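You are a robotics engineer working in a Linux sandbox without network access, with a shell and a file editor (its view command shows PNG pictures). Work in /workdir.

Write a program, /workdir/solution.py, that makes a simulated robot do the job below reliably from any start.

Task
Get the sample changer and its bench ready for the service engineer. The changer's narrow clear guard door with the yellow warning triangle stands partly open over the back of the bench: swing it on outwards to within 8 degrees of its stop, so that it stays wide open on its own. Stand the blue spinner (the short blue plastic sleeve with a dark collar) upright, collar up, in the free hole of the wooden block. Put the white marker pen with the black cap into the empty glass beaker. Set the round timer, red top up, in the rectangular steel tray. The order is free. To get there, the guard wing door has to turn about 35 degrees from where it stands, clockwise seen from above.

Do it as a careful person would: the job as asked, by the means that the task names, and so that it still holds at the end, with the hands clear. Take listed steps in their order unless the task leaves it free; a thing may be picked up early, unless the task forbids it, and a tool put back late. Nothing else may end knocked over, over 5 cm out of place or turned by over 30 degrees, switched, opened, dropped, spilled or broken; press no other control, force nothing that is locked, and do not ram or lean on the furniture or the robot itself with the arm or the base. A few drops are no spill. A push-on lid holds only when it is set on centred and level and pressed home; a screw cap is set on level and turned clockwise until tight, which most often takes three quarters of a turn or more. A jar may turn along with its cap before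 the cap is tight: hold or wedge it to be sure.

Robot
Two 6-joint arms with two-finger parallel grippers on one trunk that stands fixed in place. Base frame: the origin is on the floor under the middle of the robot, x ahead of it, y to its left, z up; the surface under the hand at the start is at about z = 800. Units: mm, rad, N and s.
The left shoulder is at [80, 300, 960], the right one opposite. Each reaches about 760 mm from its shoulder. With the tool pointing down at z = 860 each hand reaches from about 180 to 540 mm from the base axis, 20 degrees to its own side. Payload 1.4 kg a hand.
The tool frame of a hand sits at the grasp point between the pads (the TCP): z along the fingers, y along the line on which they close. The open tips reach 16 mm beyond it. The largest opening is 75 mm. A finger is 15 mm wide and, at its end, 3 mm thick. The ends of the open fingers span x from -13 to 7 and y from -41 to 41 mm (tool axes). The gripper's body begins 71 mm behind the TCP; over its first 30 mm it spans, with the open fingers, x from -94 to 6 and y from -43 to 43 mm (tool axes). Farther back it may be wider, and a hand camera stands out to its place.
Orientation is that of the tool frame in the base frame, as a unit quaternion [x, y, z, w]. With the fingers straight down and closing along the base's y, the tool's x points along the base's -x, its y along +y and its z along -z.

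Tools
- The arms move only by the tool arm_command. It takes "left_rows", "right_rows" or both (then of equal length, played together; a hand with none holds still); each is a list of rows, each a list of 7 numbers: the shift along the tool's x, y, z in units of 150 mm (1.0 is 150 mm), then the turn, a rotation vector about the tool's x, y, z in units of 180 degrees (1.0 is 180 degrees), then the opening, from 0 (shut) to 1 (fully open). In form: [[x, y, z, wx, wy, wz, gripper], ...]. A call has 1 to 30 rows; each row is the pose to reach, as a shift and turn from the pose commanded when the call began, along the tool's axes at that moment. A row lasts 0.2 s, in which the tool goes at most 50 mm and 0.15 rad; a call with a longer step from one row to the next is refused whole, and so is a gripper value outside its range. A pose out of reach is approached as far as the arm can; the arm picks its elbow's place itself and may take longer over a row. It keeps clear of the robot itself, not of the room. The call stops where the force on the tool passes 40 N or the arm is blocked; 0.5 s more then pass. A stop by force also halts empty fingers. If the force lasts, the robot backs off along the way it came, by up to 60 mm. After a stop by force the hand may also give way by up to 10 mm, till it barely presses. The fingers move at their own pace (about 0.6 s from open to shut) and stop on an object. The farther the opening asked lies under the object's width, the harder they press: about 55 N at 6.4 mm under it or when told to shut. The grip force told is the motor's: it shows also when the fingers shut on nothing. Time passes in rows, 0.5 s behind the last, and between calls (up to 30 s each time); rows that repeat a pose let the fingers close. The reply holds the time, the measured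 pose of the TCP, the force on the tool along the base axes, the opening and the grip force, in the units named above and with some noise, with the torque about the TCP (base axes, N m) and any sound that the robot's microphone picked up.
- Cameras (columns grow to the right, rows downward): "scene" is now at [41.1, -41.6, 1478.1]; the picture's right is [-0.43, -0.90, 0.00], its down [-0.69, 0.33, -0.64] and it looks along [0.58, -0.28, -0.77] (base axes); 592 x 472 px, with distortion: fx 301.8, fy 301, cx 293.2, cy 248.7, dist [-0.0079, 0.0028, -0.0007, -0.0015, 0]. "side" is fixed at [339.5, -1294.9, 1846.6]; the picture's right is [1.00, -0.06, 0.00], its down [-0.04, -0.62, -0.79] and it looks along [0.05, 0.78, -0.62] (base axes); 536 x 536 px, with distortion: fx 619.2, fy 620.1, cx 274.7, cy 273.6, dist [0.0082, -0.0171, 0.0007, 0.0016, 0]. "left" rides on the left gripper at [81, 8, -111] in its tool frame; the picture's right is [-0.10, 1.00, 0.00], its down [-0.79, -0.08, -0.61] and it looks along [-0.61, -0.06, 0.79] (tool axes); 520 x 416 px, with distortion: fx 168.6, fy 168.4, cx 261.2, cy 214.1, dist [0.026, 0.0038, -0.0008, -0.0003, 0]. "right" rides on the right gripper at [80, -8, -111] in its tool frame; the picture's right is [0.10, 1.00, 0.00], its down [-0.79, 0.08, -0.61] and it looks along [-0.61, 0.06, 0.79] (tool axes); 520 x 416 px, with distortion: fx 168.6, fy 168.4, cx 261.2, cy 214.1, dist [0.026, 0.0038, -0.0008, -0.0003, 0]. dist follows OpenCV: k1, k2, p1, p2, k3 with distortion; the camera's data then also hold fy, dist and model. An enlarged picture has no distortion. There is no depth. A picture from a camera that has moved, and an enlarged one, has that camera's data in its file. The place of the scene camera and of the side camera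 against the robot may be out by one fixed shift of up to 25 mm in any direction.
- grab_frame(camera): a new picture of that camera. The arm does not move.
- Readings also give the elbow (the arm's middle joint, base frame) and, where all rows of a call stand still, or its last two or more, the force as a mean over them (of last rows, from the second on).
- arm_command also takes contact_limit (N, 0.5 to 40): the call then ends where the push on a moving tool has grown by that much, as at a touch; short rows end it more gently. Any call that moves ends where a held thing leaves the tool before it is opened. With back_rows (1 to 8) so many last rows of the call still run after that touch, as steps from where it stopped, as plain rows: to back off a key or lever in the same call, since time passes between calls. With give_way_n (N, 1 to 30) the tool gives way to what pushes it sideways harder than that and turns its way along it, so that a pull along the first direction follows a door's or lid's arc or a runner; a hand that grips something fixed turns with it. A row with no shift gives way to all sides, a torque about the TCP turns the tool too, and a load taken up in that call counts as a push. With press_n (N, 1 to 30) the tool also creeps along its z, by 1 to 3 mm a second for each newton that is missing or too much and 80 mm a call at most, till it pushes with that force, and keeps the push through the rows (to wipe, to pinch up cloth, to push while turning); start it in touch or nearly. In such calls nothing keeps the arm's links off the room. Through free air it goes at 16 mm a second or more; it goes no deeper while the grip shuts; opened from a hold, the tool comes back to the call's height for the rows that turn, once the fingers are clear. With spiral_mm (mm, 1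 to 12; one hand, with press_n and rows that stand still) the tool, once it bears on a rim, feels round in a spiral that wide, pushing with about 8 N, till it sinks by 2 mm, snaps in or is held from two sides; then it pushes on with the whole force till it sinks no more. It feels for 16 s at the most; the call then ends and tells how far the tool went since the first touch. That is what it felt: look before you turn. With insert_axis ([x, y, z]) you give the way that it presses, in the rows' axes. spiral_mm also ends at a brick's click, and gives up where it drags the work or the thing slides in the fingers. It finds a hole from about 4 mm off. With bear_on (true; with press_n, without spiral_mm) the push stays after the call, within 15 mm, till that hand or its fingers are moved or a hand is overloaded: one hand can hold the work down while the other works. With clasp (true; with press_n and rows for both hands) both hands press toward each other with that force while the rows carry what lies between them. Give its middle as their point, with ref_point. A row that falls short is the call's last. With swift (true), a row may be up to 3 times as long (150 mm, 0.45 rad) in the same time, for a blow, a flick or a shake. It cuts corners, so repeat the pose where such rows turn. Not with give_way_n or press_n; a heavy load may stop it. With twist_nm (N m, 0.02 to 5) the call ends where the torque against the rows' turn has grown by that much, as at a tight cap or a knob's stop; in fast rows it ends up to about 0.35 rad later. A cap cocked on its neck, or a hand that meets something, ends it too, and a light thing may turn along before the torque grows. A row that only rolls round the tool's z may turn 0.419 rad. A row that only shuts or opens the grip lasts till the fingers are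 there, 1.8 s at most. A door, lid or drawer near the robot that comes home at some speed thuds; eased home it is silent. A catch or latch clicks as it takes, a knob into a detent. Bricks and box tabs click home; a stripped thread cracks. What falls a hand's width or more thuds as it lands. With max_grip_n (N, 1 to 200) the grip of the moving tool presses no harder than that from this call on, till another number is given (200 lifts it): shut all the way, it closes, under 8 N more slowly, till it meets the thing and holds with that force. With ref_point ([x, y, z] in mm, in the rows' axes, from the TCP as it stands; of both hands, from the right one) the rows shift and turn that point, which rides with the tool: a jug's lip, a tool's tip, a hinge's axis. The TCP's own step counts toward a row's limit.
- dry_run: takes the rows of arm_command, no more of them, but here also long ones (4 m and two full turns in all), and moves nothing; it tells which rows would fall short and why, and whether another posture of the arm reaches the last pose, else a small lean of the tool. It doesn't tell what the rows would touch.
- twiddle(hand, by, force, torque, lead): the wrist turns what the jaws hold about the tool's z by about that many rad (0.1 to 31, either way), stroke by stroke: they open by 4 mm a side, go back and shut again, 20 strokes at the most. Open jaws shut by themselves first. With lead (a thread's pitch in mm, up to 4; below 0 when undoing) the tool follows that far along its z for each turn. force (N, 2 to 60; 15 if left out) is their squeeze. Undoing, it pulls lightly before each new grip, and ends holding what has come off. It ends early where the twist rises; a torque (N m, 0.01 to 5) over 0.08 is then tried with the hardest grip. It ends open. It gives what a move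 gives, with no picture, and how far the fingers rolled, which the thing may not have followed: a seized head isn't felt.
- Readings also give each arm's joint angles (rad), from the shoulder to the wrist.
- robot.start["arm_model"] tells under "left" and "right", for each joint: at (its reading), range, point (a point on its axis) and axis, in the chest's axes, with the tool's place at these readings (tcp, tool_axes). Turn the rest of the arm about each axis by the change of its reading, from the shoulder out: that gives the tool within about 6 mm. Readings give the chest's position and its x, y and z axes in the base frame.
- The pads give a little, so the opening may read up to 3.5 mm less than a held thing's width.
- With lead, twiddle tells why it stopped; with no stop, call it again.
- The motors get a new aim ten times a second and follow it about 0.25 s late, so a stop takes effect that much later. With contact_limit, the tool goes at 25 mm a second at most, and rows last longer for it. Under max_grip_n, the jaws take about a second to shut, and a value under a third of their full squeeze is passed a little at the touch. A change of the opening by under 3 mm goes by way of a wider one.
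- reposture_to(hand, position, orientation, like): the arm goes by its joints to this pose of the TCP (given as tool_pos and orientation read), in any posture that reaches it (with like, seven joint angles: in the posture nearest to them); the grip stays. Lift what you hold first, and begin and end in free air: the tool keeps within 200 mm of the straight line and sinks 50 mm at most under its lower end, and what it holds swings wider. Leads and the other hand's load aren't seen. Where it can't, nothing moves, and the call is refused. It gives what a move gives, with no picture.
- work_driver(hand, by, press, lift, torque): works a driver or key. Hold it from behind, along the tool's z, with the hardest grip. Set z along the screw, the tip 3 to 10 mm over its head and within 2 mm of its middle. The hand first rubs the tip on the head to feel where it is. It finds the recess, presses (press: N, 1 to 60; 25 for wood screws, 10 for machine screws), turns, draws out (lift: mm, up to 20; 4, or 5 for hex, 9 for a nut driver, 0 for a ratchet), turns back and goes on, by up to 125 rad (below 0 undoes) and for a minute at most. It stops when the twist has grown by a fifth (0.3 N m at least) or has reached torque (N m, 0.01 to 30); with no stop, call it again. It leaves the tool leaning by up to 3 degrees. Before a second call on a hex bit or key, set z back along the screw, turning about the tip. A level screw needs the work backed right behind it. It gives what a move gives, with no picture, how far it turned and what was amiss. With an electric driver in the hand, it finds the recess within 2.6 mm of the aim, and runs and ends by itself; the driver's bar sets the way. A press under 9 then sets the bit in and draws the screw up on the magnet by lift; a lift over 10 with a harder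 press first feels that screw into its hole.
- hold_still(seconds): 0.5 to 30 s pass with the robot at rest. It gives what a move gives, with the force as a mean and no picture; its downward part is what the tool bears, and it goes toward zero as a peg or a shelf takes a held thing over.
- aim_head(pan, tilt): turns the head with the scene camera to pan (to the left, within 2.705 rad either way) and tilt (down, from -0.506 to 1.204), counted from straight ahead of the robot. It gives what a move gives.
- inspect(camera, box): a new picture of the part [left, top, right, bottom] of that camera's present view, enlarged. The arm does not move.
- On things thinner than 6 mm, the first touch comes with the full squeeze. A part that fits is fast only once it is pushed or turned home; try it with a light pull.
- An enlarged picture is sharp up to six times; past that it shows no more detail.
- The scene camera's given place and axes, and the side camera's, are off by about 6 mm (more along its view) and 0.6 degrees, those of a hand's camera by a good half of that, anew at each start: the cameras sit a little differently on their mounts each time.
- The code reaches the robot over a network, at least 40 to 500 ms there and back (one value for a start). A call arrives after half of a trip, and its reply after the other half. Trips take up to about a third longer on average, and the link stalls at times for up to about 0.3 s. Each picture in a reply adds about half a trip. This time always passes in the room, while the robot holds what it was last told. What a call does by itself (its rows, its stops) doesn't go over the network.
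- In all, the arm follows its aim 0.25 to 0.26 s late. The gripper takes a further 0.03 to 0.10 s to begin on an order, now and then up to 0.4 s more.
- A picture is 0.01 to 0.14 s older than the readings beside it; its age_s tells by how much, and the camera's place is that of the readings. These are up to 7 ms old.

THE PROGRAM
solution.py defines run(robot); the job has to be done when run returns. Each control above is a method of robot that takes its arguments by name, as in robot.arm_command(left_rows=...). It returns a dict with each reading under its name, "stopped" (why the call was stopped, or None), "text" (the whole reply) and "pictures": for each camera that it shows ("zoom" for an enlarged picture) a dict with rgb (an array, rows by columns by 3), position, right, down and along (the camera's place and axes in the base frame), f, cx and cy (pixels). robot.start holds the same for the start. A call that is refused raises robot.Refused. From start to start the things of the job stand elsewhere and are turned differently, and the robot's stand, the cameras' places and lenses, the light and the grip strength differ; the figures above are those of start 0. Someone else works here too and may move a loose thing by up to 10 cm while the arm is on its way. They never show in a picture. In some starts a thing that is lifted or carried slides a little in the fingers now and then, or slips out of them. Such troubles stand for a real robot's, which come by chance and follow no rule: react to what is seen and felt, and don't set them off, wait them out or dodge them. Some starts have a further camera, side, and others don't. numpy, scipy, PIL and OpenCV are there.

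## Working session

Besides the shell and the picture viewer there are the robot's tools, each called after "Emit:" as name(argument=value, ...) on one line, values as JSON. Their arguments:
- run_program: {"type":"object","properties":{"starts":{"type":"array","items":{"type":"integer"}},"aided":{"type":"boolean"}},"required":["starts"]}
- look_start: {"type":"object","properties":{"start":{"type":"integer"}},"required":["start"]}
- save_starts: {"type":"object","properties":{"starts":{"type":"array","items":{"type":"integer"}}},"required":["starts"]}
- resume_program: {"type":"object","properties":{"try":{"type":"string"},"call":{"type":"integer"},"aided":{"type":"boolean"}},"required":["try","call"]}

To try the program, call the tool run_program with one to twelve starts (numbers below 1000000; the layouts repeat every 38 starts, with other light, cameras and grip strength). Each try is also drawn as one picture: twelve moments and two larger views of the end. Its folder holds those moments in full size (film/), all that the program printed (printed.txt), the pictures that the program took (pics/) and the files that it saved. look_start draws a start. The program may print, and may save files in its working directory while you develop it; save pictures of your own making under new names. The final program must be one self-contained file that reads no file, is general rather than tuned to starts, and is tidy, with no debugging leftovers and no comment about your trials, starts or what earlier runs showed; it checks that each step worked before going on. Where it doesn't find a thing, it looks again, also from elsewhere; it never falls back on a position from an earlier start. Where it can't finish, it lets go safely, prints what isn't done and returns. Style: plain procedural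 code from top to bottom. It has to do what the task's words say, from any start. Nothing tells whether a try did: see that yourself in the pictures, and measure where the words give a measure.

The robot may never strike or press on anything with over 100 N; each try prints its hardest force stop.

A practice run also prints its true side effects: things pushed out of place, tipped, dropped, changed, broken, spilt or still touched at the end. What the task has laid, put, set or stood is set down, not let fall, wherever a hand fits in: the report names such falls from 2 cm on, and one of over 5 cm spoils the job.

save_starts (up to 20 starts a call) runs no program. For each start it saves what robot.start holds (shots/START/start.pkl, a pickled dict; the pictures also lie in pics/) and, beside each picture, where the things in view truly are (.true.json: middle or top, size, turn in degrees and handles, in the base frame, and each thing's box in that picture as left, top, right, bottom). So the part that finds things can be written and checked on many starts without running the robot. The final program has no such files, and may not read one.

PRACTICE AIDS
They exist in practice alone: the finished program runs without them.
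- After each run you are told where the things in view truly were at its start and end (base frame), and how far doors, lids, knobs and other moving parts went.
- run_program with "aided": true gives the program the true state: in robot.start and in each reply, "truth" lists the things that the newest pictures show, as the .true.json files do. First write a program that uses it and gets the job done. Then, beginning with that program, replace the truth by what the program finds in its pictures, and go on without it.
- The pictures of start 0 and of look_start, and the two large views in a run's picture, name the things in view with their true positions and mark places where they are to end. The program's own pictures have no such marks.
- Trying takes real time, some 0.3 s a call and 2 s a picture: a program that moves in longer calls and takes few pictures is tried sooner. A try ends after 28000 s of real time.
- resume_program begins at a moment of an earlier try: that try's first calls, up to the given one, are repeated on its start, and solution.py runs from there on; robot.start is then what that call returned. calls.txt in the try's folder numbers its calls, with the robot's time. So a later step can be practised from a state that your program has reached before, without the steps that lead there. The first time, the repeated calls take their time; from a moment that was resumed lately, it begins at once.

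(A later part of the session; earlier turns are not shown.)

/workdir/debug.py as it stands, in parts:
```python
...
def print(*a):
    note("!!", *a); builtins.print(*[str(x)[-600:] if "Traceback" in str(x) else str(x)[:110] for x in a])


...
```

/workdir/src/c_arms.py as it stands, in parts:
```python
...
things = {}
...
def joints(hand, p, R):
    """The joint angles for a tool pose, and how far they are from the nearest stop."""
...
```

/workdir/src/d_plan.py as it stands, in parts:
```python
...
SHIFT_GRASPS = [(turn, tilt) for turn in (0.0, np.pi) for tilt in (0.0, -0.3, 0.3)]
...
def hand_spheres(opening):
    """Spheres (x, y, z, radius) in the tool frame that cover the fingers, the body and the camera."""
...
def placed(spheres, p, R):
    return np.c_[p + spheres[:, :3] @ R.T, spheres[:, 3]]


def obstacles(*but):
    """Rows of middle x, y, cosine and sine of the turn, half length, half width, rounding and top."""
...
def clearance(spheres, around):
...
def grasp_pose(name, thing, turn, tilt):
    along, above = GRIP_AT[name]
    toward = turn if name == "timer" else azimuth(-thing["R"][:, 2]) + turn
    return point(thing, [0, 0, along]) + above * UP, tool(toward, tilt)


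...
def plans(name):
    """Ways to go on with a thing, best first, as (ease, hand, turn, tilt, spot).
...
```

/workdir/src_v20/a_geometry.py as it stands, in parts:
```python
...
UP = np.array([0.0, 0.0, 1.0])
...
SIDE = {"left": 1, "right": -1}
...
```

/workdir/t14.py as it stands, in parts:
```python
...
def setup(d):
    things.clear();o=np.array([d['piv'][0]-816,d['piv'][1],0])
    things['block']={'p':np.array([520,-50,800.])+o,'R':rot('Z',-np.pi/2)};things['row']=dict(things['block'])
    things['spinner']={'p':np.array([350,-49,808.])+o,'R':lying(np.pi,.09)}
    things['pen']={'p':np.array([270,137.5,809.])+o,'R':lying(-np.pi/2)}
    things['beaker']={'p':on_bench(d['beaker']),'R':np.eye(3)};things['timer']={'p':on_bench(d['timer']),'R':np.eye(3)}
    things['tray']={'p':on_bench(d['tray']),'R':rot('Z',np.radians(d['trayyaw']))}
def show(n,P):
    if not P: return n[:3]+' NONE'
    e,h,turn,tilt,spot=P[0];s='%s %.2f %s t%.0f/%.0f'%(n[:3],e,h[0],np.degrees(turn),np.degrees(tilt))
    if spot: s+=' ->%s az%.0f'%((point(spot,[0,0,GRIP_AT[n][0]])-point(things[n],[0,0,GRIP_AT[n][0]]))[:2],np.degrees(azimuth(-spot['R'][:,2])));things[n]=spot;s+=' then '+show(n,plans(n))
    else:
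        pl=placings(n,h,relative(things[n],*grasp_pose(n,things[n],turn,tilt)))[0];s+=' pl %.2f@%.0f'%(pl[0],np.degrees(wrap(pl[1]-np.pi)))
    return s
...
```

```bash
cd /workdir && cat src/e_steps.py
```

```text
# ---------------------------------------------------------------- looking

FINDERS = {"block": find_block, "timer": find_timer, "tipped timer": find_tipped_timer, "tray": find_tray,
           "spinner": find_spinner, "pen": find_pen, "beaker": find_beaker}
MIDDLE = {"block": 28, "timer": 40, "tipped timer": 40, "tray": 12, "spinner": 37, "pen": 67, "beaker": 70}
VIEW_RADIUS = {"block": 190, "timer": 120, "tipped timer": 120, "tray": 200, "spinner": 110, "pen": 135, "beaker": 135}
SHAPES = {"timer": TIMER, "tipped timer": TIMER, "spinner": SPINNER, "pen": PEN}
HEAD_AIM = (-0.15, 0.92)
SLIDE = 14.0


def middle_of(name, thing):
    return point(thing, [0, 0, MIDDLE[name]])


def corrected(pic, camera):
    """A picture with what has been learnt about its camera's true place."""
    shift = state["shift"][camera] if camera == "scene" else pose(camera)[1] @ state["shift"][camera]
    log_pic(pic, camera, shift)  #D
    return dict(pic, position=np.array(pic["position"], float) + shift, camera=camera)


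def grab(camera):
    return corrected(state["robot"].grab_frame(camera=camera)["pictures"][camera], camera)


def zoom(camera, place, radius):
    """An enlarged picture of what lies within a radius of a place."""
    view = state["view"][camera]
    if camera != "scene":
        p, R = pose(camera)
        place = R.T @ (place - p)
    place = place - state["shift"][camera]
    size = np.array(view["rgb"].shape[1::-1], float)
    half = size * np.clip(radius * view["f"] / max((place - view["position"]) @ view["along"], 30) / size[0], 1 / 12, 0.49)
    centre = np.clip(project(view, place), half + 1, size - half - 1)
    box = [float(v) for v in (*(centre - half), *(centre + half))]
    return corrected(state["robot"].inspect(camera=camera, box=box)["pictures"]["zoom"], camera)


def calibrate_hand_camera(hand):
    """The open fingers in the picture show how the camera sits on its mount."""
    view = state["view"][hand] = reframed(state["now"]["pictures"][hand], *pose(hand))
    fingers = fit([view], FINGERS, {"p": np.zeros(3), "R": np.eye(3)}, 5, 0, reach=7)
    state["shift"][hand] = -fingers["p"] * (fingers["score"] > 0.3 and state["now"][hand + "_opening"] > OPEN - 2)
    log("mount", hand, fingers["p"], fingers["score"])  #D


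def aim_head(pan, tilt):
    state["now"] = state["robot"].aim_head(pan=pan, tilt=tilt)
    state["view"]["scene"] = state["robot"].grab_frame(camera="scene")["pictures"]["scene"]
    return corrected(state["view"]["scene"], "scene")


def recentre(shift):
    """Move the head camera's assumed place, and with it all that it has seen."""
    state["shift"]["scene"] = state["shift"]["scene"] + shift
    for name, thing in things.items():
        things[name] = dict(thing, p=thing["p"] + shift)


def agree(hand, shift):
    """Note what it takes to make the head camera agree with an arm, whose readings have errors of their own."""
    recentre(shift)
    state["agreed"][hand] = state["shift"]["scene"]


def suit(hand):
    """Recentre for the arm that works next; for one that is not known yet, halfway to the other."""
    known = state["agreed"]
    recentre((known.get(hand, sum(known.values()) / 2) - state["shift"]["scene"]) * [1, 1, 0])


def look_near(name, place, half=70):
    thing = FINDERS[name](zoom("scene", place, VIEW_RADIUS[name] + half - 70), place, half + MIDDLE[name] + 60 * (name == "block"))
    if thing and name == "block":
        thing["drop"] = thing["p"][2] - BENCH
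        thing["p"] = on_bench(thing["p"])
        if thing["R"][:, 0] @ things.get("row", thing)["R"][:, 0] < 0:
            thing["R"] = thing["R"] @ rot("Z", np.pi)
    return thing


def find_row():
    """The block marks the back of the work space, and standing on the bench it shows the camera's true height."""
    for pan, tilt in (HEAD_AIM, (0.15, 0.85), (-0.45, 0.85)):
        rough = find_block(aim_head(pan, tilt), [520, 0], [250, 500])
        block = rough and look_near("block", middle_of("block", rough))
        if block:
            state["shift"]["scene"] = -block["drop"] * UP
            things["block"] = things["row"] = block
            log("row", block)  #D
            return True
    return False


def search(names):
    """Look over the whole work space in enlarged tiles, then closely at what seems to be each thing."""
    tiles = [on_bench(things["row"]["p"] + [-180, y, 0]) for y in (190, -130, -450)]
    tiles = [(zoom("scene", centre, 300), centre) for centre in tiles]
    for name in names:
        rough = [FINDERS[name](pic, centre, [300 if name == "block" else 190, 220]) for pic, centre in tiles]
        for guess in sorted(filter(None, rough), key=lambda thing: -thing["score"]):
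            thing = look_near(name, middle_of(name, guess), 40)
            if thing:
                things[name] = thing
                break


def survey(*names):
    """Find things with the head camera: where they last were, else anywhere, else with the head turned aside."""
    for name in names:
        thing = name in things and look_near(name, middle_of(name, things.pop(name)))
        if thing:
            things[name] = thing
    for aside in (0.0, 0.35, -0.35):
        missing = [name for name in names if name not in things]
        if missing:
            if aside:
                aim_head(HEAD_AIM[0] + aside, HEAD_AIM[1] + 0.1)
            search(missing)
            if aside:
                aim_head(*HEAD_AIM)
    log_things(names)  #D


def in_hand(name, hand, pic):
    """Measure how the held thing lies between the fingers. Tells whether that is about as it was thought to lie.

    That it slid or turned there needs clear proof.
    """
    held, view = state["held"][hand], reframed(pic, *pose(hand))
    grip_point, found = [0, 0, GRIP_AT[name][0]], []
    pinch = point(held, grip_point)
    turns = [(sign * turn, 0) for turn in np.arange(0.15, 1.3 if name in RODS else 0.4, 0.15) for sign in (-1, 1)]
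    for turn, slid in [(0, 0), (0, 10), (0, 20), (0, 30), *turns]:
        R = rot("Y", turn)
        guess = {"p": pinch + R @ (held["p"] - pinch) - slid * held["R"][:, 2], "R": R @ held["R"]}
        thing = fit([view], SHAPES[name], guess, (8, 1.5, 8), (0.03, 0.05, 0.03))
        near = norm(point(thing, grip_point) - pinch) < 16 + 1.5 * slid
        found.append(dict(thing, score=near * thing["score"] - 0.1 * bool(turn or slid)))
        if found[0]["score"] > 0.85:
            break
    thing = best_of(found, 0.36)
    state["held"][hand] = thing or held
    log("in hand", name, pinch, np.degrees(np.arcsin(held["R"][0, 2])), "->", point(state["held"][hand], grip_point), np.degrees(np.arcsin(state["held"][hand]["R"][:2, 2])), [found[0]["score"], max(r["score"] for r in found)])  #D
    return bool(thing) and norm(point(thing, grip_point) - pinch) < SLIDE and thing["R"][:, 2] @ held["R"][:, 2] > 0.99


# ---------------------------------------------------------------- moving things

WIDTHS = {"timer": (54, 67), "tipped timer": (54, 67), "spinner": (12, 29), "pen": (11, 24)}


def draw_in(hand):
    """Leave the start pose: up first, as the fingers may stand in or beside something."""
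    p, R = pose(hand)
    for out in (0, 25, 50, 75):
        via = p + out * heading(azimuth(p - shoulder(hand)))
        way = [line((p, R), (via, R))] * (out > 0) + [line((via, R), (via + 105 * UP, R))]
        if in_reach(hand, sum(way, [])):
            for part in way:
                follow(hand, part)
            break
    q = joints(hand, *pose(hand))[0]
    follow(hand, swing(hand, q, [q[0], *DRAWN_IN]))
    follow(hand, swing(hand, [q[0], *DRAWN_IN], parked(hand)))


def park(hand):
    if norm(joints(hand, *pose(hand))[0] - parked(hand)) > 0.3:
        travel(hand, *chain(hand, parked(hand)))


def lower(hand, direction, most):
    """Feel the way along a direction until the held thing bears on something. Tells how far it went."""
    start, R = pose(hand)
    state["now"] = state["robot"].arm_command(**rows(hand, [(start, R)] * int(most / 3.2 + 4)), press_n=3,
                                              insert_axis=[float(v) for v in R.T @ direction])
    log_move(hand, [(start + most * direction, R)], "press", True)  #D
    if not holding(hand):
        raise Trouble("it slipped from the fingers")
    return float((pose(hand)[0] - start) @ direction)


def find_from_above(name, hand):
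    """Find a thing with the hand camera. Where not all of it shows, its shape is tried round its expected place."""
    thing, place = things[name], middle_of(name, things[name])
    pic = zoom(hand, place, 130)
    guesses = [dict(thing, p=thing["p"] + [x, y, z]) for x in (-16, 0, 16) for y in (-16, 0, 16) for z in (-12, 0, 12)]
    return (FINDERS[name](pic, place, 60 + MIDDLE[name])
            or best_of([fit([pic], SHAPES[name], guess, *looseness(pic)) for guess in guesses], 0.58))


def pick(name, hand, turn, tilt):
    """Come over a thing, line up on it by the hand camera, grip it and lift it.

    If it is far from where it was seen, the head camera first tells whether it was moved or the cameras disagree.
    """
    set_grip(hand, OPEN)
    travel(hand, *hover(hand, *grasp_pose(name, things[name], turn, tilt)))
    seen = find_from_above(name, hand)
    if not seen:
        raise Trouble("it is not where it was seen")
    grip_point = [0, 0, GRIP_AT[name][0]]
    shift = (point(seen, grip_point) - point(things[name], grip_point)) * [1, 1, 0]
    log("far", name, seen, "shift", shift)  #D
    if norm(shift) > (28 if hand in state["agreed"] else 16):
        park(hand)
        survey(name)
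        shift = (point(seen, grip_point) - point(things.get(name, seen), grip_point)) * [1, 1, 0]
        agree(hand, shift * (norm(shift) < 50))
        return False
    agree(hand, shift)
    state["grip"][hand] = GRIP_OPENING[name]
    for height in (70, 62) if "timer" in name else (40, 32):
        p, R = grasp_pose(name, seen, turn, tilt)
        settle(hand, p + height * UP, R, 2.5)
        again = fit([zoom(hand, middle_of(name, seen), 60 if name != "pen" else 100)], SHAPES[name], seen, 8, (0.03, 0.03, 0.1))
        log("near", name, again, grasp_pose(name, again, turn, tilt)[0] - p)  #D
        if again["score"] < 0.28:
            raise Trouble("it is not where it was seen")
        seen = again
    p, R = grasp_pose(name, seen, turn, tilt)
    settle(hand, p, R, 2.5 if "timer" in name else 2.0, 10.0)
    log_grasp(name, hand)  #D
    held = relative(seen, *pose(hand))
    set_grip(hand, 0.0)
    if not WIDTHS[name][0] < state["now"][hand + "_opening"] < WIDTHS[name][1]:
        raise Trouble("the grip missed")
    pinch = point(held, grip_point)
    R = turn_between(held["R"][:, 2], unit(held["R"][:, 2] * [1, 0, 1]))
    state["held"][hand] = {"p": pinch * [1, 0, 1] + R @ (held["p"] - pinch), "R": R @ held["R"]}
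    state.update({"in hand": name, "taken from": pose(hand)})
    things.pop(name)
    nudge(hand, 40 * UP)
    in_hand(name, hand, grab(hand))
    if norm(point(state["held"][hand], grip_point) - pinch) > SLIDE:
        set_down(name, hand)
        raise Trouble("it slid in the fingers")
    return True


def let_go(name, hand, away):
    """Open just enough and draw back by the given steps."""
    things[name] = absolute(state["held"].pop(hand), *pose(hand))
    set_grip(hand, LOOSE_OPENING[name])
    for step in away:
        nudge(hand, step)


def sag(name, hand, R):
    """How far a rod that hangs askew has its grip from where that will be once it lies flat, its foot staying put."""
    axis = R @ state["held"][hand]["R"][:, 2]
    return GRIP_AT[name][0] * (axis - unit(axis * [1, 1, 0])) * (name in RODS and axis[2] > 0.25)


def set_down(name, hand):
    """Lower the held thing until it bears. A rod that then stands on its foot is eased flat with a light grip."""
    for _ in range(4):
        if lower(hand, -UP, 80) < 50:
            break
    p, R = pose(hand)
    if sag(name, hand, R).any():
        rod, length = absolute(state["held"][hand], p, R), GRIP_AT[name][0]
        axis, flat = rod["R"][:, 2], unit(unit(rod["R"][:, 2] * [1, 1, 0]) + 0.12 * UP)
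        arc = [p + length * (unit(axis + share * (flat - axis)) - axis) for share in np.linspace(0, 1, 12)]
        follow(hand, [(at, R) for at in arc], max_grip_n=6, contact_limit=15)
        state["held"][hand] = relative(dict(rod, R=turn_between(axis, flat) @ rod["R"]), *pose(hand))
    let_go(name, hand, [50 * UP])


def lay_down(name, hand, p, R):
    """Set the held thing down so that the tool ends at about this pose, leaning less if the wrist needs that."""
    above = [(p + sag(name, hand, axes) + 40 * UP, axes) for axes in (R @ rot("Y", -back) for back in (0.0, 0.2, 0.4))]
    above = max(above, key=lambda at: min(joints(hand, *at)[1], 0.05))
    travel(hand, *above)
    settle(hand, *above, 4)
    set_down(name, hand)


def go_over(name, hand, above, behind):
    """Carry the held thing to above its place, and behind it if there is room, for the hand camera to see both.

    Gives the azimuth of the camera's side.
    """
    for score, toward in placings(name, hand, state["held"][hand])[:6]:
        p, R = final_pose(name, state["held"][hand], toward)
        for back in (behind, behind / 2, 0):
            at = p + above * UP + back * heading(toward)
            room = clearance(placed(moving_spheres(hand), at, R), obstacles())
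            log("placing", score, np.degrees(wrap(toward - np.pi)), back, room)  #D
            if score > 0 and room > 10 and joints(hand, at, R)[1] > 0.05 and in_reach(hand, [(at, R)]):
                travel(hand, at, R)
                return toward
    raise Trouble("there is no room at its place")


def confirm(home, seen):
    """Whether the hand camera found a thing's place where it was expected. If it has been moved, note where to."""
    log("confirm", home, seen and (seen["p"] - things[home]["p"], seen["R"][:, 2] * 57.3, seen["score"]))  #D
    if not seen:
        raise Trouble(f"the {home} is not where it was seen")
    moved = norm((middle_of(home, seen) - things[home]["p"])[:2]) > 28
    if moved:
        things[home] = {"p": on_bench(middle_of(home, seen)), "R": rot("Z", azimuth(seen["R"][:, 0]))}
    return not moved


def place_timer(hand):
    go_over("timer", hand, 60, 0)
    pic = grab(hand)
    in_hand("timer", hand, pic)
    tray = find_tray(pic, things["tray"]["p"], 120)
    if not confirm("tray", tray):
        return False
    settle(hand, *stand(state["held"][hand], tray["p"] + 45 * UP, UP, pose(hand)[1]), 3)
    lower(hand, -UP, 80)
    in_hand("timer", hand, grab(hand))
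    foot = absolute(state["held"][hand], *pose(hand))["p"]
    log("foot", foot)  #D
    if foot[2] > BENCH + TRAY_HEIGHT - 4:
        nudge(hand, 30 * UP)
        return False
    let_go("timer", hand, [70 * UP])
    return True


def right_timer(hand):
    """Stand a timer that lay on its side in the tray. It is let go on the edge of its base, all but upright."""
    go_over("tipped timer", hand, 50, 0)
    lower(hand, -UP, 80)
    let_go("tipped timer", hand, [70 * unit(UP - pose(hand)[1][:, 2])])
    return True


def steer_down(hand, hole, aside):
    """Bring the sleeve's tip down to the hole, both seen in one picture. Gives the tip's height, or None if it is off.

    The tool sinks at every step, since the joints lose motion when they reverse.
    """
    for height in (30, 21, 14, 9, 5, 2, None):
        tip = absolute(state["held"][hand], *pose(hand))["p"]
        pic = zoom(hand, (hole["p"] + tip) / 2 + 25 * UP, 75)
        if not in_hand("spinner", hand, pic):
            return None
        rod = absolute(state["held"][hand], *pose(hand))
        seen = fit([pic], [("dark", lathe((HOLE_RADIUS, 0)))], hole, 5, 0, reach=5)
        if seen["score"] > 0.5:
            hole = seen
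        gap = relative(rod, hole["p"] + aside, hole["R"])["p"]
        log("hole", hole["p"], seen["score"], "gap", gap, relative(rod, hole["p"], hole["R"])["R"][:2, 2] * 57.3)  #D
        log_insert(hand)  #D
        if seen["score"] < 0.3:
            return None
        if gap[2] < 8 and norm(gap[:2]) < (0.9 if height else 2.0):
            return gap[2]
        if height:
            axis = hole["R"][:, 2] if height > 12 and norm(rod["R"][:, 2] - hole["R"][:, 2]) > 0.025 else rod["R"][:, 2]
            foot = point(hole, [0, 0, min(height, gap[2])]) + aside
            glide(hand, *stand(state["held"][hand], foot, axis, pose(hand)[1]), 4.0)
    return None


def place_spinner(hand):
    """The camera judges distance least well, so after a miss the aim shifts along its line of sight."""
    toward = go_over("spinner", hand, HOLE_DEPTH + 55, 45)
    wide = grab(hand)
    block = find_block_by_hole(wide, things["block"])
    if not in_hand("spinner", hand, wide) or not confirm("block", block):
        return False
    hole, axis = {"p": point(block, HOLE_AT), "R": block["R"]}, block["R"][:, 2]
    settle(hand, *stand(state["held"][hand], point(hole, [0, 0, 42]), axis, pose(hand)[1]), 1.5)
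    height = steer_down(hand, hole, -(0.7, 3.7, -2.3, 6.5)[state["misses"] % 4] * heading(toward))
    depth = -15.0 if height is None else lower(hand, -axis, HOLE_DEPTH + 25) - height
    if 10 < depth < HOLE_DEPTH - 5:
        depth += lower(hand, -axis, HOLE_DEPTH)
    log("depth", depth)  #D
    if depth < HOLE_DEPTH - 16:
        state["misses"] += height is not None
        nudge(hand, (depth + 40) * axis, 8.0)
        return False
    let_go("spinner", hand, [30 * unit(UP - pose(hand)[1][:, 2]), 30 * UP])
    return True


def place_pen(hand):
    """Line the pen's foot up over the rim, both seen by the hand camera, then stand it on the bottom."""
    toward = go_over("pen", hand, 125, 70)
    place = things["beaker"]["p"] + BEAKER_HEIGHT * UP
    pic = zoom(hand, place + 30 * UP, 120)
    if not in_hand("pen", hand, pic):
        return False
    beaker = find_beaker(pic, place, 60) or find_beaker(grab(hand), place, 150)
    if not confirm("beaker", beaker):
        return False
    axis = rot("ZY", toward, -LEAN)[:, 2]
    rim = point(beaker, [0, 0, BEAKER_HEIGHT]) - 9 * heading(toward)
    p, R = stand(state["held"][hand], rim, axis, pose(hand)[1])
    settle(hand, p + 22 * axis, R, 2.5)
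    glide(hand, p - 62 * axis, R, 8.0, contact_limit=20)
    lower(hand, -axis, 45)
    depth = (p - pose(hand)[0]) @ axis
    log("depth", depth)  #D
    if depth < BEAKER_HEIGHT - 35:
        glide(hand, p + 25 * axis, R, 10.0)
        return False
    let_go("pen", hand, [40 * unit(UP - R[:, 2])])
    return True


PLACERS = {"timer": place_timer, "tipped timer": right_timer, "spinner": place_spinner, "pen": place_pen}


def move(name, hand, turn, tilt, spot):
    """Take a thing to its place, or to the spot from where that is easier."""
    things["spot"] = spot or things[name]
    suit(hand)
    if not pick(name, hand, turn, tilt):
        return
    if spot:
        lay_down(name, hand, *grasp_pose(name, things["spot"], turn, tilt))
    elif not any(PLACERS[name](hand) for _ in range(5)):
        raise Trouble("it did not go into its place")


def in_place(name):
    """Look with the head camera, the arms being out of the way, whether a thing is in its place."""
    home = HOMES[name]
    survey(home)
    if home not in things:
        return False
    if name == "timer":
        things.pop("tipped timer", None)
        survey(name)
        if name not in things:
            survey("tipped timer")
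            return False
        timer = relative(things[name], things[home]["p"], things[home]["R"])
        return (np.abs(timer["p"][:2]) < TRAY_HALF - 30).all() and timer["R"][2, 2] > 0.97
    if name == "spinner":
        done = spinner_in_block(zoom("scene", point(things[home], HOLE_AT), 100), things[home])
    else:
        done = pen_in_beaker(zoom("scene", middle_of(home, things[home]), 135), things[home])
    if done:
        things["filled " + home] = things[home]
        things.pop(name, None)
    else:
        things.pop("filled " + home, None)
        survey(name)
    return done


def back_off(name, hand):
    """After trouble, lay down what is still held, if possible where it was taken from, and rise clear."""
    for _ in range(3):
        if holding(hand) and not attempt(name, lay_down, name, hand, *state["taken from"]):
            attempt(name, glide, hand, pose(hand)[0] + 30 * UP, pose(hand)[1])
    if holding(hand):
        attempt(name, set_down, name, hand)
    if state["grip"][hand] == 0:
        state["held"].pop(hand, None)
        attempt(name, set_grip, hand, GRIP_OPENING[name])
    attempt(name, nudge, hand, 45 * UP)


def retire(hand):
    """Park an arm, if need be after rising out of a tight place."""
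    for _ in range(3):
        if attempt(hand + " arm", park, hand):
            return
        attempt(hand + " arm", glide, hand, pose(hand)[0] + 50 * UP, pose(hand)[1])


def put_things_away():
    """Go on with whatever is easiest until all is in place. Gives the names of the things that are not."""
    idle, names = 0, ("timer", "spinner", "pen")
    for _ in range(20):
        left = [name for name in names if not in_place(name)]
        options = [(score - 0.2 * state["setbacks"].count((name, *plan[:3])), name, *plan)
                   for name in (*left, "tipped timer") if name in things and HOMES[name] in things
                   for score, *plan in plans(name)]
        idle = 0 if options else idle + 1
        if not left or idle == 3:
            return left
        if options:
            log("plan", max(options, key=lambda option: option[0]))  #D
            _, name, hand, turn, tilt, spot = max(options, key=lambda option: option[0])
            if not attempt(name, move, name, hand, turn, tilt, spot):
                state["setbacks"].append((name, hand, turn, tilt))
                back_off(name, hand)
            retire(hand)
    return [name for name in names if not in_place(name)]


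# ---------------------------------------------------------------- the door

DOOR_TURN = np.radians(35)


def door_pose(door, turned, toward, clear=0.0, back=0.0):
    """The tool level and rolled, the flat side of its shut fingers behind the door's free edge."""
    corner = door["p"] + rot("Z", -turned) @ door["R"] @ DOOR_CORNER
    left = heading(toward + np.pi / 2)
    return corner + (22 - back) * heading(toward) - (7 + clear) * left, np.c_[left, UP, heading(toward)]


def push_door(hand, door, rest):
    """Reach in behind the door and lead it round its hinge until it meets its stop, then draw back."""
    def margin(toward):
        return min(joints(hand, *door_pose(door, turned, toward, clear))[1] for turned, clear in ((0, 35), (0, 0), (rest, 0)))

    toward = max(np.radians(np.arange(24, 0, -3)), key=lambda toward: min(margin(toward), 0.15))
    log("door", np.degrees(toward), margin(toward))  #D
    set_grip(hand, 1.0)
    travel(hand, *door_pose(door, 0, toward, 35, 90))
    settle(hand, *door_pose(door, 0, toward, 35, 90), 4)
    try:
        glide(hand, *door_pose(door, 0, toward, 35), 10.0)
        glide(hand, *door_pose(door, 0, toward), 6.0)
        near_stop = max(rest - 0.15, 0)
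        follow(hand, [door_pose(door, turned, toward) for turned in np.arange(0, near_stop, 0.025)])
        follow(hand, [door_pose(door, turned, toward) for turned in np.arange(near_stop, rest + 0.14, 0.015)],
               contact_limit=12)
    finally:
        p, R = pose(hand)
        glide(hand, p - 25 * R[:, 0], R, 8.0)
        nudge(hand, -100 * R[:, 2])


def look_for_door():
    place = things["row"]["p"] + [220, -50, 150]
    for pan, tilt in ((0, 0), (0.15, -0.25), (-0.15, -0.25)):
        if pan:
            aim_head(azimuth(place) + pan, HEAD_AIM[1] + tilt)
        door = find_door(zoom("scene", place, 280), place, 200)
        if door:
            return door
    return None


def open_door(hand):
    """Push and look, until the door has turned far enough. After a push that missed it, reach in farther."""
    suit(hand)
    first = door = look_for_door()
    log("door", door)  #D
    turned = deeper = 0.0
    for _ in range(5 if door else 0):
        attempt("door", push_door, hand, dict(door, p=point(door, [-deeper, 0, 0])), DOOR_TURN - turned)
        retire(hand)
        door = door_about(zoom("scene", point(door, DOOR_SIGN), 240), np.zeros(3), first["p"], 3.0)
        before, turned = turned, wrap(azimuth(first["R"][:, 0]) - azimuth(door["R"][:, 0]))
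        deeper += 10 * (abs(turned - before) < 0.03)
        log("door", door, np.degrees(turned))  #D
        if turned > DOOR_TURN - np.radians(4.5):
            return True
    return False


# ---------------------------------------------------------------- the job

def run(robot):
    things.clear()
    state.clear()
    state.update({"robot": robot, "now": robot.start, "grip": dict.fromkeys(SIDE, OPEN), "view": {},
                  "shift": {"scene": np.zeros(3)}, "agreed": {}, "held": {}, "misses": 0, "setbacks": []})
    log_start(robot)  #D
    for hand in SIDE:
        calibrate_hand_camera(hand)
    for hand in SIDE:
        if not attempt(hand + " arm", draw_in, hand):
            retire(hand)
    if not find_row():
        print("Not done: the bench's things were not found.")
        return
    survey("timer", "tray", "spinner", "pen", "beaker")
    left = put_things_away()
    if not open_door("right"):
        left.append("door")
    print("Not done: " + ", ".join(left) if left else "All done.")
```

```bash
cd /workdir && ./S 20 1 | head -40; grep "seen" runs/020_start1/log.txt | head -8; cat t14.py; cat hooks.py; cat debug.py | head -80
```

```text
== /workdir/runs/020_start1
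[27 17] plan (1.09 timer right 4.19 -0.30 None)
[46 45] confirm tray ([-10.   6.   0.] 0.68)
[49 53] foot [ 343.  -435.4  806.8]
[62 61] plan (0.64 pen right 3.14 -0.30 {p [397.6 155.  809. ]})
[97 106] plan (1.15 pen left 0.00 0.52 None)
!! pen: it has been moved
[114 131] plan (0.95 pen left 0.00 0.52 None)
!! pen: it has been moved
[131 156] plan (0.75 pen left 0.00 0.52 None)
!! pen: it has been moved
[148 181] plan (0.55 pen left 0.00 0.52 None)
!! pen: it has been moved
[165 206] plan (0.49 spinner right 3.14 -0.30 {p [372.7 -96.8 808. ]})
[199 247] plan (1.15 spinner right 0.00 0.52 None)
[221 277] confirm block ([-4.6  1.1 -6.9] 0.91)
[239 296] depth 51.50
[254 309] plan (0.37 pen left 0.00 0.52 None)
[276 339] confirm beaker None
!! pen: the beaker is not where it was seen
[295 368] plan (0.13 pen left 0.00 0.52 None)
!! pen: it is not where it was seen
[314 396] plan (-0.02 pen left 0.00 0.52 None)
[334 424] confirm beaker None
!! pen: the beaker is not where it was seen
[353 454] plan (-0.22 pen left 0.00 0.52 None)
[372 482] confirm beaker None
!! pen: the beaker is not where it was seen
[391 512] plan (-0.44 pen left 0.00 0.52 None)
[412 541] confirm beaker None
!! pen: the beaker is not where it was seen
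[431 571] plan (-0.65 pen left 0.00 0.52 None)
[451 599] confirm beaker None
!! pen: the beaker is not where it was seen
[470 629] plan (-0.86 pen left 0.00 0.52 None)
[490 657] confirm beaker None
!! pen: the beaker is not where it was seen
[509 688] plan (-1.07 pen left 0.00 0.52 None)
[529 716] confirm beaker None
!! pen: the beaker is not where it was seen
[19 17] seen timer {p [ 286.4 -167.5  800. ] x [57.3 -1.5  0. ] z [-0.   0.  57.3] s 1.00} err [  0.4 -10.5]
[19 17] seen tray {p [ 349.5 -444.5  800. ] x [49.2 29.4  0. ] z [ 0.   0.  57.3] s 0.88} err [-0.5 -9.5]
[19 17] seen spinner {p [399.9 -61.5 808. ] x [ -5.1   0.1 -57.1] z [-57.1   1.4   5.2] s 0.78} err [  0.1 -11.5]
[19 17] seen pen {p [322.9 126.5 809. ] x [  0.   -0.  -57.3] z [ -0.3 -57.3   0. ] s 0.69} err [  2.6 -10.5]
[19 17] seen beaker {p [435.8  21.2 800. ] x [57.3  0.9  0. ] z [-0.   0.  57.3] s 0.63} err [ -0.2 -13.8]
[20 17] seen tray {p [ 351.5 -444.5  800. ] x [49.2 29.4  0. ] z [ 0.   0.  57.3] s 0.87} err [ 1.5 -9.5]
[21 17] seen timer {p [ 286.3 -167.5  800. ] x [57.3 -1.5  0. ] z [-0.   0.  57.3] s 1.00} err [  0.3 -10.5]
[22 17] seen block {p [571.5 -62.5 800. ] x [ -0.2 -57.3   0. ] z [-0.   0.  57.3] s 0.84} err None
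import glob,pickle,time,sys
log=lambda *a:None
for f in sorted(glob.glob('/workdir/src/[a-d]_*.py')): exec(open(f).read())
np.set_printoptions(precision=0,suppress=True,linewidth=200)
L=pickle.load(open('layouts.pkl','rb'))
def setup(d):
    things.clear();o=np.array([d['piv'][0]-816,d['piv'][1],0])
    things['block']={'p':np.array([520,-50,800.])+o,'R':rot('Z',-np.pi/2)};things['row']=dict(things['block'])
    things['spinner']={'p':np.array([350,-49,808.])+o,'R':lying(np.pi,.09)}
    things['pen']={'p':np.array([270,137.5,809.])+o,'R':lying(-np.pi/2)}
    things['beaker']={'p':on_bench(d['beaker']),'R':np.eye(3)};things['timer']={'p':on_bench(d['timer']),'R':np.eye(3)}
    things['tray']={'p':on_bench(d['tray']),'R':rot('Z',np.radians(d['trayyaw']))}
def show(n,P):
    if not P: return n[:3]+' NONE'
    e,h,turn,tilt,spot=P[0];s='%s %.2f %s t%.0f/%.0f'%(n[:3],e,h[0],np.degrees(turn),np.degrees(tilt))
    if spot: s+=' ->%s az%.0f'%((point(spot,[0,0,GRIP_AT[n][0]])-point(things[n],[0,0,GRIP_AT[n][0]]))[:2],np.degrees(azimuth(-spot['R'][:,2])));things[n]=spot;s+=' then '+show(n,plans(n))
    else:
        pl=placings(n,h,relative(things[n],*grasp_pose(n,things[n],turn,tilt)))[0];s+=' pl %.2f@%.0f'%(pl[0],np.degrees(wrap(pl[1]-np.pi)))
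    return s
if __name__=='__main__':
  for d in L:
    setup(d);t0=time.time();s=''
    for n in('timer','spinner','pen'):
        s+=' | '+show(n,plans(n))
        if n=='timer': things[n]=dict(things['tray'])
        else: things.pop(n)
    print('%2d'%d['i'],s,'%.1fs'%(time.time()-t0))

_put, _pick = put_things_away, pick
SWUNG = set()


def put_things_away():
    SWUNG.clear()
    hand, t = "right", things["timer"]
    c = [(min(ease(hand, *grasp_pose("timer", t, a, k), hand_spheres(OPEN), obstacles("timer"), 60) for k in (-0.55, 0.1, 0.68)), a) for a in circle(24)]
    c = [x for x in c if x[0] > 0.2]
    log("TIP", c)
    if c:
        a = c[int(t["p"][0]) % len(c)][1]
        try:
            while not _pick("timer", hand, a, -0.55): pass
            p, R = pose(hand)
            settle(hand, p + 10 * UP, tool(a, 0.7), 4)
            lower(hand, -UP, 80)
            state["held"].pop(hand); set_grip(hand, OPEN); nudge(hand, -70 * pose(hand)[1][:, 2] + 20 * UP)
        except Trouble as e:
            print("tip failed", e); back_off("timer", hand)
        retire(hand)
    return _put()


def pick(name, hand, turn, tilt):
    ok = _pick(name, hand, turn, tilt)
    if ok and name in ("spinner", "pen") and tilt > 0.5 and name not in SWUNG:
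        SWUNG.add(name)
        nudge(hand, 20 * UP)
        for g in (3, 2, 1.4, 1):
            follow(hand, [pose(hand)] * 5, max_grip_n=g)
            follow(hand, [pose(hand)] * 5, max_grip_n=200)
            h = state["held"][hand]
            if not in_hand(name, hand, grab(hand)): break
        state["held"][hand] = h
    return ok


# ---- development only
import pickle, traceback, builtins
LINES = []


def note(*a):
    LINES.append(" ".join(str(x) for x in a))


def print(*a):
    note("!!", *a); builtins.print(*[str(x)[-600:] if "Traceback" in str(x) else str(x)[:110] for x in a])


DBG = {"pics": [], "truth": {}, "calls": 0}
np.set_printoptions(precision=1, suppress=True, linewidth=220)


def fmt(x):
    if isinstance(x, dict) and "p" in x:
        return "{p %s x %s z %s s %.2f}" % (x["p"], x["R"][:, 0] * 57.3, x["R"][:, 2] * 57.3, x.get("score", 0))
    if isinstance(x, (float, np.floating)): return "%.2f" % x
    if isinstance(x, (list, tuple)): return "(" + " ".join(fmt(v) for v in x) + ")"
    return str(x)


def log(*a):
    note("[%d %.0f]" % (DBG["calls"], state["now"]["time"]), *[fmt(x) for x in a])


def log_move(hand, part, options, full=False):
    n = state["now"]; p, R = pose(hand)
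    note("    #%d mv %s n%d to %s err %s rot %.1f F %s open %.1f %s %s" % (DBG["calls"], hand[0], len(part), part[-1][0], p - part[-1][0], 57.3 * norm(to_rotvec(R.T @ part[-1][1])),
          np.array(n[hand + "_ft_force"]), n[hand + "_opening"], options or "", n["stopped"] or ""))
    extra = [l for l in n["text"].split("\n") if not l.startswith(("left_", "right_", "chest", "time", "head")) and "joints allow" not in l]
    if extra: note("       ", extra)


def log_pic(pic, camera, shift):
    DBG["pics"].append(dict(call=DBG["calls"], camera=camera, shift=shift, pose=None if camera == "scene" else pose(camera), things=dict(things), held=(state.get("in hand"), state["held"].get(camera)), truth=dict(DBG["truth"])))


NAMES = {"timer": "kitchen timer", "tipped timer": "kitchen timer", "tray": "parts tray", "spinner": "spare spinner", "pen": "marker pen", "beaker": "lab beaker"}


def log_things(names):
    for n in names:
        t = DBG["truth"].get(NAMES.get(n)); c = things.get(n)
        log("seen", n, c, "err", None if not (t and c) else (middle_of(n, c) - t["centre"])[:2])


def log_grasp(name, hand):
    t = DBG["truth"].get(NAMES[name])
    log("grasp", name, pose(hand)[0], "truth", t and t["centre"])


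def log_extra(hand):
    grab(hand)


def log_insert(hand):
    t = DBG["truth"].get("spare spinner"); h = DBG["truth"].get("free spinner block hole")
    if t and h: log("truth spinner", np.array(t["centre"]) - h["top"], t["tilt"], t["yaw"], t["foot_top_z"])


class Spy:
    def __init__(self, robot): self.r = robot; self.Refused = robot.Refused; self.start = robot.start
    def __getattr__(self, k):
        def call(**a):
            DBG["calls"] += 1
            r = getattr(self.r, k)(**a)
            for t in r.get("truth") or []: DBG["truth"][t["name"]] = t
            if k == "dry_run" and "fall short" in r["text"]: note("    dry:", r["text"][:300])
            return r
        return call


def log_start(robot):
    DBG.update(pics=[], truth={t["name"]: t for t in robot.start.get("truth") or []}, calls=0)
```

```bash
cd /workdir && ls runs/021_start1 runs/021_start1/film | head -50
```

```text
runs/021_start1:
calls.txt
dbg.pkl
film
film.png
log.txt
pics
printed.txt
solution.py

runs/021_start1/film:
00_0s.png
01_27s.png
02_56s.png
03_69s.png
04_89s.png
05_102s.png
06_132s.png
07_151s.png
08_195s.png
09_242s.png
10_320s.png
11_382s.png
```

```bash
cd /workdir && cat > t41.py <<'E'
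from t14 import *
np.set_printoptions(precision=2)
d=[d for d in L if d['i']==1][0]
for off in ([0,0],[-13,-33],[13,33]):
  for filled in (0,1):
    setup(d); things['timer']=dict(things['tray']); things.pop('pen')
    if filled: things['filled beaker']=things['beaker']
    for k in things: things[k]=dict(things[k],p=things[k]['p']+[*off,0])
    print(off,filled,show('spinner',plans('spinner')) if 0 else '')
    th=things['spinner'];sp=hand_spheres(44);ar=obstacles('spinner')
    for hand in SIDE:
        print('  ',hand,[('%.0f/%.1f'%(np.degrees(t),k), round(min(joints(hand,grasp_pose('spinner',th,t,k)[0]+h*UP,grasp_pose('spinner',th,t,k)[1])[1] for h in (0,40)),2), round(clearance(placed(sp,*grasp_pose('spinner',th,t,k)),ar))) for t,k in SHIFT_GRASPS+[(0,.52)]])
    print('  ',show('spinner',plans('spinner')))
E
python3 t41.py; python3 t14.py
```

```text
[0, 0] 0 
   left [('0/0.0', np.float64(-0.1), 39), ('0/-0.3', np.float64(-0.22), 20), ('0/0.3', np.float64(-0.02), 50), ('180/0.0', np.float64(0.32), -3), ('180/-0.3', np.float64(0.64), 20), ('180/0.3', np.float64(-0.16), -3), ('0/0.5', np.float64(0.02), 36)]
   right [('0/0.0', np.float64(-0.26), 39), ('0/-0.3', np.float64(-0.38), 20), ('0/0.3', np.float64(-0.17), 50), ('180/0.0', np.float64(0.52), -3), ('180/-0.3', np.float64(0.83), 20), ('180/0.3', np.float64(0.19), -3), ('0/0.5', np.float64(-0.13), 36)]
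   spi 0.52 r t180/-17 ->[-12.28  -0.  ] az-40 then spi 1.15 r t0/30 pl 1.16@45
[0, 0] 1 
   left [('0/0.0', np.float64(-0.1), 0), ('0/-0.3', np.float64(-0.22), -1), ('0/0.3', np.float64(-0.02), 23), ('180/0.0', np.float64(0.32), -19), ('180/-0.3', np.float64(0.64), -6), ('180/0.3', np.float64(-0.16), -19), ('0/0.5', np.float64(0.02), 36)]
   right [('0/0.0', np.float64(-0.26), 0), ('0/-0.3', np.float64(-0.38), -1), ('0/0.3', np.float64(-0.17), 23), ('180/0.0', np.float64(0.52), -19), ('180/-0.3', np.float64(0.83), -6), ('180/0.3', np.float64(0.19), -19), ('0/0.5', np.float64(-0.13), 36)]
   spi NONE
[-13, -33] 0 
   left [('0/0.0', np.float64(-0.03), 39), ('0/-0.3', np.float64(-0.15), 20), ('0/0.3', np.float64(0.05), 38), ('180/0.0', np.float64(0.24), -3), ('180/-0.3', np.float64(0.56), 20), ('180/0.3', np.float64(-0.25), -3), ('0/0.5', np.float64(0.08), 23)]
   right [('0/0.0', np.float64(-0.3), 39), ('0/-0.3', np.float64(-0.43), 20), ('0/0.3', np.float64(-0.2), 38), ('180/0.0', np.float64(0.58), -3), ('180/-0.3', np.float64(0.88), 20), ('180/0.3', np.float64(0.27), -3), ('0/0.5', np.float64(-0.15), 23)]
   spi 0.51 r t180/-17 ->[27.72 -0.  ] az-40 then spi 1.16 r t0/30 pl 1.16@45
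[-13, -33] 1 
   left [('0/0.0', np.float64(-0.03), 0), ('0/-0.3', np.float64(-0.15), -1), ('0/0.3', np.float64(0.05), 23), ('180/0.0', np.float64(0.24), -19), ('180/-0.3', np.float64(0.56), -6), ('180/0.3', np.float64(-0.25), -19), ('0/0.5', np.float64(0.08), 23)]
   right [('0/0.0', np.float64(-0.3), 0), ('0/-0.3', np.float64(-0.43), -1), ('0/0.3', np.float64(-0.2), 23), ('180/0.0', np.float64(0.58), -19), ('180/-0.3', np.float64(0.88), -6), ('180/0.3', np.float64(0.27), -19), ('0/0.5', np.float64(-0.15), 23)]
   spi NONE
[13, 33] 0 
   left [('0/0.0', np.float64(-0.17), 39), ('0/-0.3', np.float64(-0.29), 20), ('0/0.3', np.float64(-0.09), 62), ('180/0.0', np.float64(0.37), -3), ('180/-0.3', np.float64(0.7), 20), ('180/0.3', np.float64(-0.04), -3), ('0/0.5', np.float64(-0.06), 49)]
   right [('0/0.0', np.float64(-0.23), 39), ('0/-0.3', np.float64(-0.34), 20), ('0/0.3', np.float64(-0.14), 62), ('180/0.0', np.float64(0.44), -3), ('180/-0.3', np.float64(0.76), 20), ('180/0.3', np.float64(0.07), -3), ('0/0.5', np.float64(-0.11), 49)]
   spi 0.53 r t180/-17 ->[-12.28  -0.  ] az-20 then spi 1.11 r t0/30 pl 1.16@45
[13, 33] 1 
   left [('0/0.0', np.float64(-0.17), 0), ('0/-0.3', np.float64(-0.29), -1), ('0/0.3', np.float64(-0.09), 23), ('180/0.0', np.float64(0.37), -19), ('180/-0.3', np.float64(0.7), -6), ('180/0.3', np.float64(-0.04), -19), ('0/0.5', np.float64(-0.06), 46)]
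   right [('0/0.0', np.float64(-0.23), 0), ('0/-0.3', np.float64(-0.34), -1), ('0/0.3', np.float64(-0.14), 23), ('180/0.0', np.float64(0.44), -19), ('180/-0.3', np.float64(0.76), -6), ('180/0.3', np.float64(0.07), -19), ('0/0.5', np.float64(-0.11), 46)]
   spi NONE
 0  | tim 0.84 r t165/0 pl 0.92@22 | spi 0.55 r t180/0 ->[-12. -50.] az100 then spi 1.16 r t0/30 pl 1.16@45 | pen 0.67 r t180/-17 ->[40.  0.] az130 then pen 1.18 r t0/30 pl 1.18@83 0.6s
 1  | tim 1.09 r t240/-17 pl 1.18@-60 | spi 0.50 r t180/-17 ->[-12. -50.] az-40 then spi 1.16 r t0/30 pl 1.16@45 | pen 0.65 r t180/-17 ->[ 0. 50.] az50 then pen 1.15 l t0/30 pl 1.18@0 0.5s
 2  | tim 1.08 r t270/-17 pl 1.17@38 | spi 0.57 l t180/0 ->[68.  0.] az20 then spi 1.03 l t0/30 pl 1.03@15 | pen 1.12 l t0/30 pl 1.18@30 0.4s
 3  | tim 1.09 r t120/-17 pl 1.18@-68 | spi 0.18 l t180/-17 ->[-12.  -0.] az-80 then spi 0.62 l t180/-17 ->[   0. -110.] az-80 then spi 1.13 r t0/30 pl 1.16@45 | pen 0.63 r t180/-17 ->[   0. -110.] az110 then pen 1.16 r t0/30 pl 1.18@75 0.8s
 4  | tim 1.09 r t180/-17 pl 1.18@-15 | spi 0.14 l t180/-17 ->[ 28. -50.] az-0 then spi 0.65 l t180/0 ->[ 40. -50.] az-20 then spi 1.15 r t0/30 pl 1.16@45 | pen 0.86 l t0/30 pl 1.18@22 0.6s
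 5  | tim 0.98 r t105/0 pl 0.98@8 | spi 0.56 l t180/0 ->[ 68. -50.] az20 then spi 1.03 l t0/30 pl 1.03@15 | pen 1.12 l t0/30 pl 1.18@15 0.4s
 6  | tim 1.07 r t270/-17 pl 1.18@8 | spi 0.38 r t180/0 ->[ 68. -50.] az-40 then spi 0.77 r t0/30 pl 1.16@30 | pen 0.65 l t0/-17 ->[ 40. -50.] az130 then pen 1.17 r t0/30 pl 1.18@75 0.6s
 7  | tim 1.08 r t180/-17 pl 1.17@45 | spi 0.58 l t180/0 ->[28.  0.] az60 then spi 1.16 l t0/30 pl 1.16@22 | pen 1.16 l t0/30 pl 1.18@38 0.4s
 8  | tim 1.09 r t120/-17 pl 1.18@-15 | spi 0.18 r t180/-17 ->[28. -0.] az-60 then spi 0.64 r t0/30 pl 1.16@45 | pen 0.64 l t0/-17 ->[ 40. -50.] az130 then pen 1.15 r t0/30 pl 1.18@75 0.7s
 9  | tim 1.09 r t120/-17 pl 1.18@45 | spi 0.54 r t180/0 ->[-12. -50.] az100 then spi 1.11 r t0/30 pl 1.16@45 | pen 0.63 r t180/-17 ->[80. -0.] az30 then pen 1.17 l t0/30 pl 1.18@22 0.6s
10  | tim 1.08 r t135/-17 pl 1.17@15 | spi 0.54 r t180/0 ->[-12. -50.] az100 then spi 1.13 r t0/30 pl 1.16@45 | pen 0.66 l t0/-17 ->[40.  0.] az130 then pen 1.17 r t0/30 pl 1.17@52 0.7s
11  | tim 1.08 r t165/-17 pl 1.17@-75 | spi 0.47 l t180/0 ->[ 68. -50.] az-20 then spi 0.97 r t0/30 pl 1.16@45 | pen 1.16 l t0/30 pl 1.18@30 0.4s
12  | tim 1.07 r t270/-17 pl 1.17@-98 | spi 0.54 r t180/0 ->[-12. -50.] az100 then spi 1.13 r t0/30 pl 1.16@45 | pen 0.65 r t180/-17 ->[ 40. -50.] az130 then pen 1.18 r t0/30 pl 1.18@75 0.7s
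13  | tim 1.08 r t120/-17 pl 1.17@-22 | spi 0.58 r t180/-17 ->[-12. -50.] az-40 then spi 1.16 r t0/30 pl 1.16@45 | pen 0.65 r t180/-17 ->[0. 0.] az50 then pen 1.13 l t0/30 pl 1.18@-15 0.6s
14  | tim 0.96 r t90/0 pl 0.96@-22 | spi 0.54 r t180/0 ->[-12. -50.] az100 then spi 1.13 r t0/30 pl 1.16@45 | pen 0.63 r t180/-17 ->[80. -0.] az30 then pen 1.17 l t0/30 pl 1.18@15 0.7s
15  | tim 1.09 r t120/-17 pl 1.18@-60 | spi 0.47 r t180/-17 ->[-12. -50.] az-40 then spi 1.16 r t0/30 pl 1.16@45 | pen 0.24 l t0/17 ->[ 0. 50.] az50 then pen 1.13 l t0/30 pl 1.18@0 0.5s
16  | tim 1.08 r t225/-17 pl 1.17@8 | spi 0.57 l t180/0 ->[68.  0.] az20 then spi 1.03 l t0/30 pl 1.03@15 | pen 1.12 l t0/30 pl 1.18@15 0.4s
17  | tim 0.97 r t135/0 pl 0.97@30 | spi 0.54 r t180/0 ->[-12. -50.] az100 then spi 1.13 r t0/30 pl 1.16@45 | pen 0.64 r t180/-17 ->[80. 50.] az50 then pen 1.17 l t0/30 pl 1.18@-52 0.6s
18  | tim 0.96 r t165/0 pl 0.96@8 | spi 0.54 r t180/0 ->[-12. -50.] az100 then spi 1.13 r t0/30 pl 1.16@45 | pen 0.63 r t180/-17 ->[80. -0.] az30 then pen 1.17 l t0/30 pl 1.18@22 0.6s
19  | tim 0.98 r t165/0 pl 0.98@-82 | spi 0.56 l t180/0 ->[ 68. -50.] az20 then spi 1.03 l t0/30 pl 1.03@15 | pen 1.12 l t0/30 pl 1.18@15 0.4s
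20  | tim 1.07 r t270/-17 pl 1.17@-8 | spi 0.52 l t180/0 ->[28.  0.] az60 then spi 0.95 l t0/30 pl 0.95@15 | pen 1.16 l t0/30 pl 1.18@38 0.3s
21  | tim 0.91 r t165/0 pl 0.91@-68 | spi 0.54 r t180/0 ->[-12. -50.] az100 then spi 1.13 r t0/30 pl 1.16@38 | pen 0.66 l t0/-17 ->[40.  0.] az130 then pen 1.17 r t0/30 pl 1.18@60 0.6s
22  | tim 1.09 r t150/-17 pl 1.18@-68 | spi 0.21 l t180/-17 ->[28.  0.] az-0 then spi 0.48 r t0/30 pl 1.16@45 | pen 1.16 l t0/30 pl 1.18@22 0.4s
23  | tim 1.09 r t105/-17 pl 1.18@22 | spi 0.58 r t180/-17 ->[-12. -50.] az-40 then spi 1.16 r t0/30 pl 1.16@45 | pen 0.64 r t180/-17 ->[ 0. 50.] az70 then pen 1.12 l t0/30 pl 1.18@8 0.6s
24  | tim 1.09 r t120/-17 pl 1.18@-45 | spi 0.58 r t180/-17 ->[-12. -50.] az-40 then spi 1.16 r t0/30 pl 1.16@45 | pen 0.65 r t180/-17 ->[0. 0.] az50 then pen 1.13 l t0/30 pl 1.18@-22 0.6s
25  | tim 1.09 r t240/-17 pl 1.18@0 | spi 0.58 r t180/-17 ->[-12. -50.] az-40 then spi 1.14 r t0/30 pl 1.16@45 | pen 0.67 l t0/-17 ->[0. 0.] az110 then pen 1.13 r t0/30 pl 1.18@45 0.6s
26  | tim 1.08 r t195/-17 pl 1.17@-22 | spi 0.58 l t180/0 ->[28.  0.] az60 then spi 1.16 l t0/30 pl 1.16@22 | pen 1.16 l t0/30 pl 1.18@30 0.4s
27  | tim 1.09 r t165/-17 pl 1.18@68 | spi 0.18 l t180/-17 ->[ 28. -50.] az40 then spi 0.70 l t0/30 pl 1.16@22 | pen 1.16 l t0/30 pl 1.18@22 0.3s
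28  | tim 1.05 r t120/-17 pl 1.14@-60 | spi 0.57 l t180/0 ->[68.  0.] az20 then spi 1.03 l t0/30 pl 1.03@15 | pen 1.12 l t0/30 pl 1.18@38 0.4s
29  | tim 1.09 r t120/-17 pl 1.18@38 | spi 0.58 r t180/-17 ->[-12. -50.] az-40 then spi 1.14 r t0/30 pl 1.16@45 | pen 0.67 r t180/-17 ->[0. 0.] az110 then pen 1.13 r t0/30 pl 1.13@52 0.6s
30  | tim 1.08 r t135/-17 pl 1.17@-30 | spi 0.54 r t180/0 ->[-12. -50.] az100 then spi 1.13 r t0/30 pl 1.16@45 | pen 0.65 l t0/-17 ->[ 40. -50.] az130 then pen 1.18 r t0/30 pl 1.18@75 0.6s
31  | tim 0.92 r t150/0 pl 0.92@-15 | spi 0.17 r t180/-17 ->[ 28. -50.] az-40 then spi 0.51 r t0/30 pl 1.16@45 | pen 0.86 l t0/30 pl 1.18@8 0.3s
32  | tim 1.08 r t105/-17 pl 1.17@0 | spi 0.58 r t180/-17 ->[-12. -50.] az-40 then spi 1.14 r t0/30 pl 1.16@45 | pen 0.66 r t180/-17 ->[  0. -50.] az110 then pen 1.17 r t0/30 pl 1.18@68 0.5s
33  | tim 1.07 r t240/-17 pl 1.16@-105 | spi 0.58 r t180/-17 ->[-12. -50.] az-40 then spi 1.16 r t0/30 pl 1.16@45 | pen 0.65 r t180/-17 ->[0. 0.] az50 then pen 1.13 l t0/30 pl 1.18@30 0.5s
34  | tim 1.08 r t120/-17 pl 1.17@0 | spi 0.18 l t180/-17 ->[28. -0.] az-60 then spi 0.64 r t0/30 pl 1.16@45 | pen 0.63 r t180/-17 ->[40. 50.] az70 then pen 1.12 l t0/30 pl 1.18@-8 0.6s
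35  | tim 1.08 r t135/-17 pl 1.17@15 | spi 0.54 r t180/0 ->[-12. -50.] az100 then spi 1.13 r t0/30 pl 1.16@45 | pen 0.63 r t180/-17 ->[80. -0.] az30 then pen 1.17 l t0/30 pl 1.18@22 0.6s
36  | tim 1.08 r t135/-17 pl 1.17@-52 | spi 0.54 r t180/0 ->[-12. -50.] az100 then spi 1.13 r t0/30 pl 1.16@45 | pen 0.65 l t0/0 ->[40.  0.] az130 then pen 1.18 r t0/30 pl 1.18@60 0.6s
37  | tim 0.70 r t135/0 pl 0.70@0 | spi 0.57 l t180/0 ->[68.  0.] az20 then spi 1.03 l t0/30 pl 1.03@15 | pen 1.12 l t0/30 pl 1.18@22 0.4s
```

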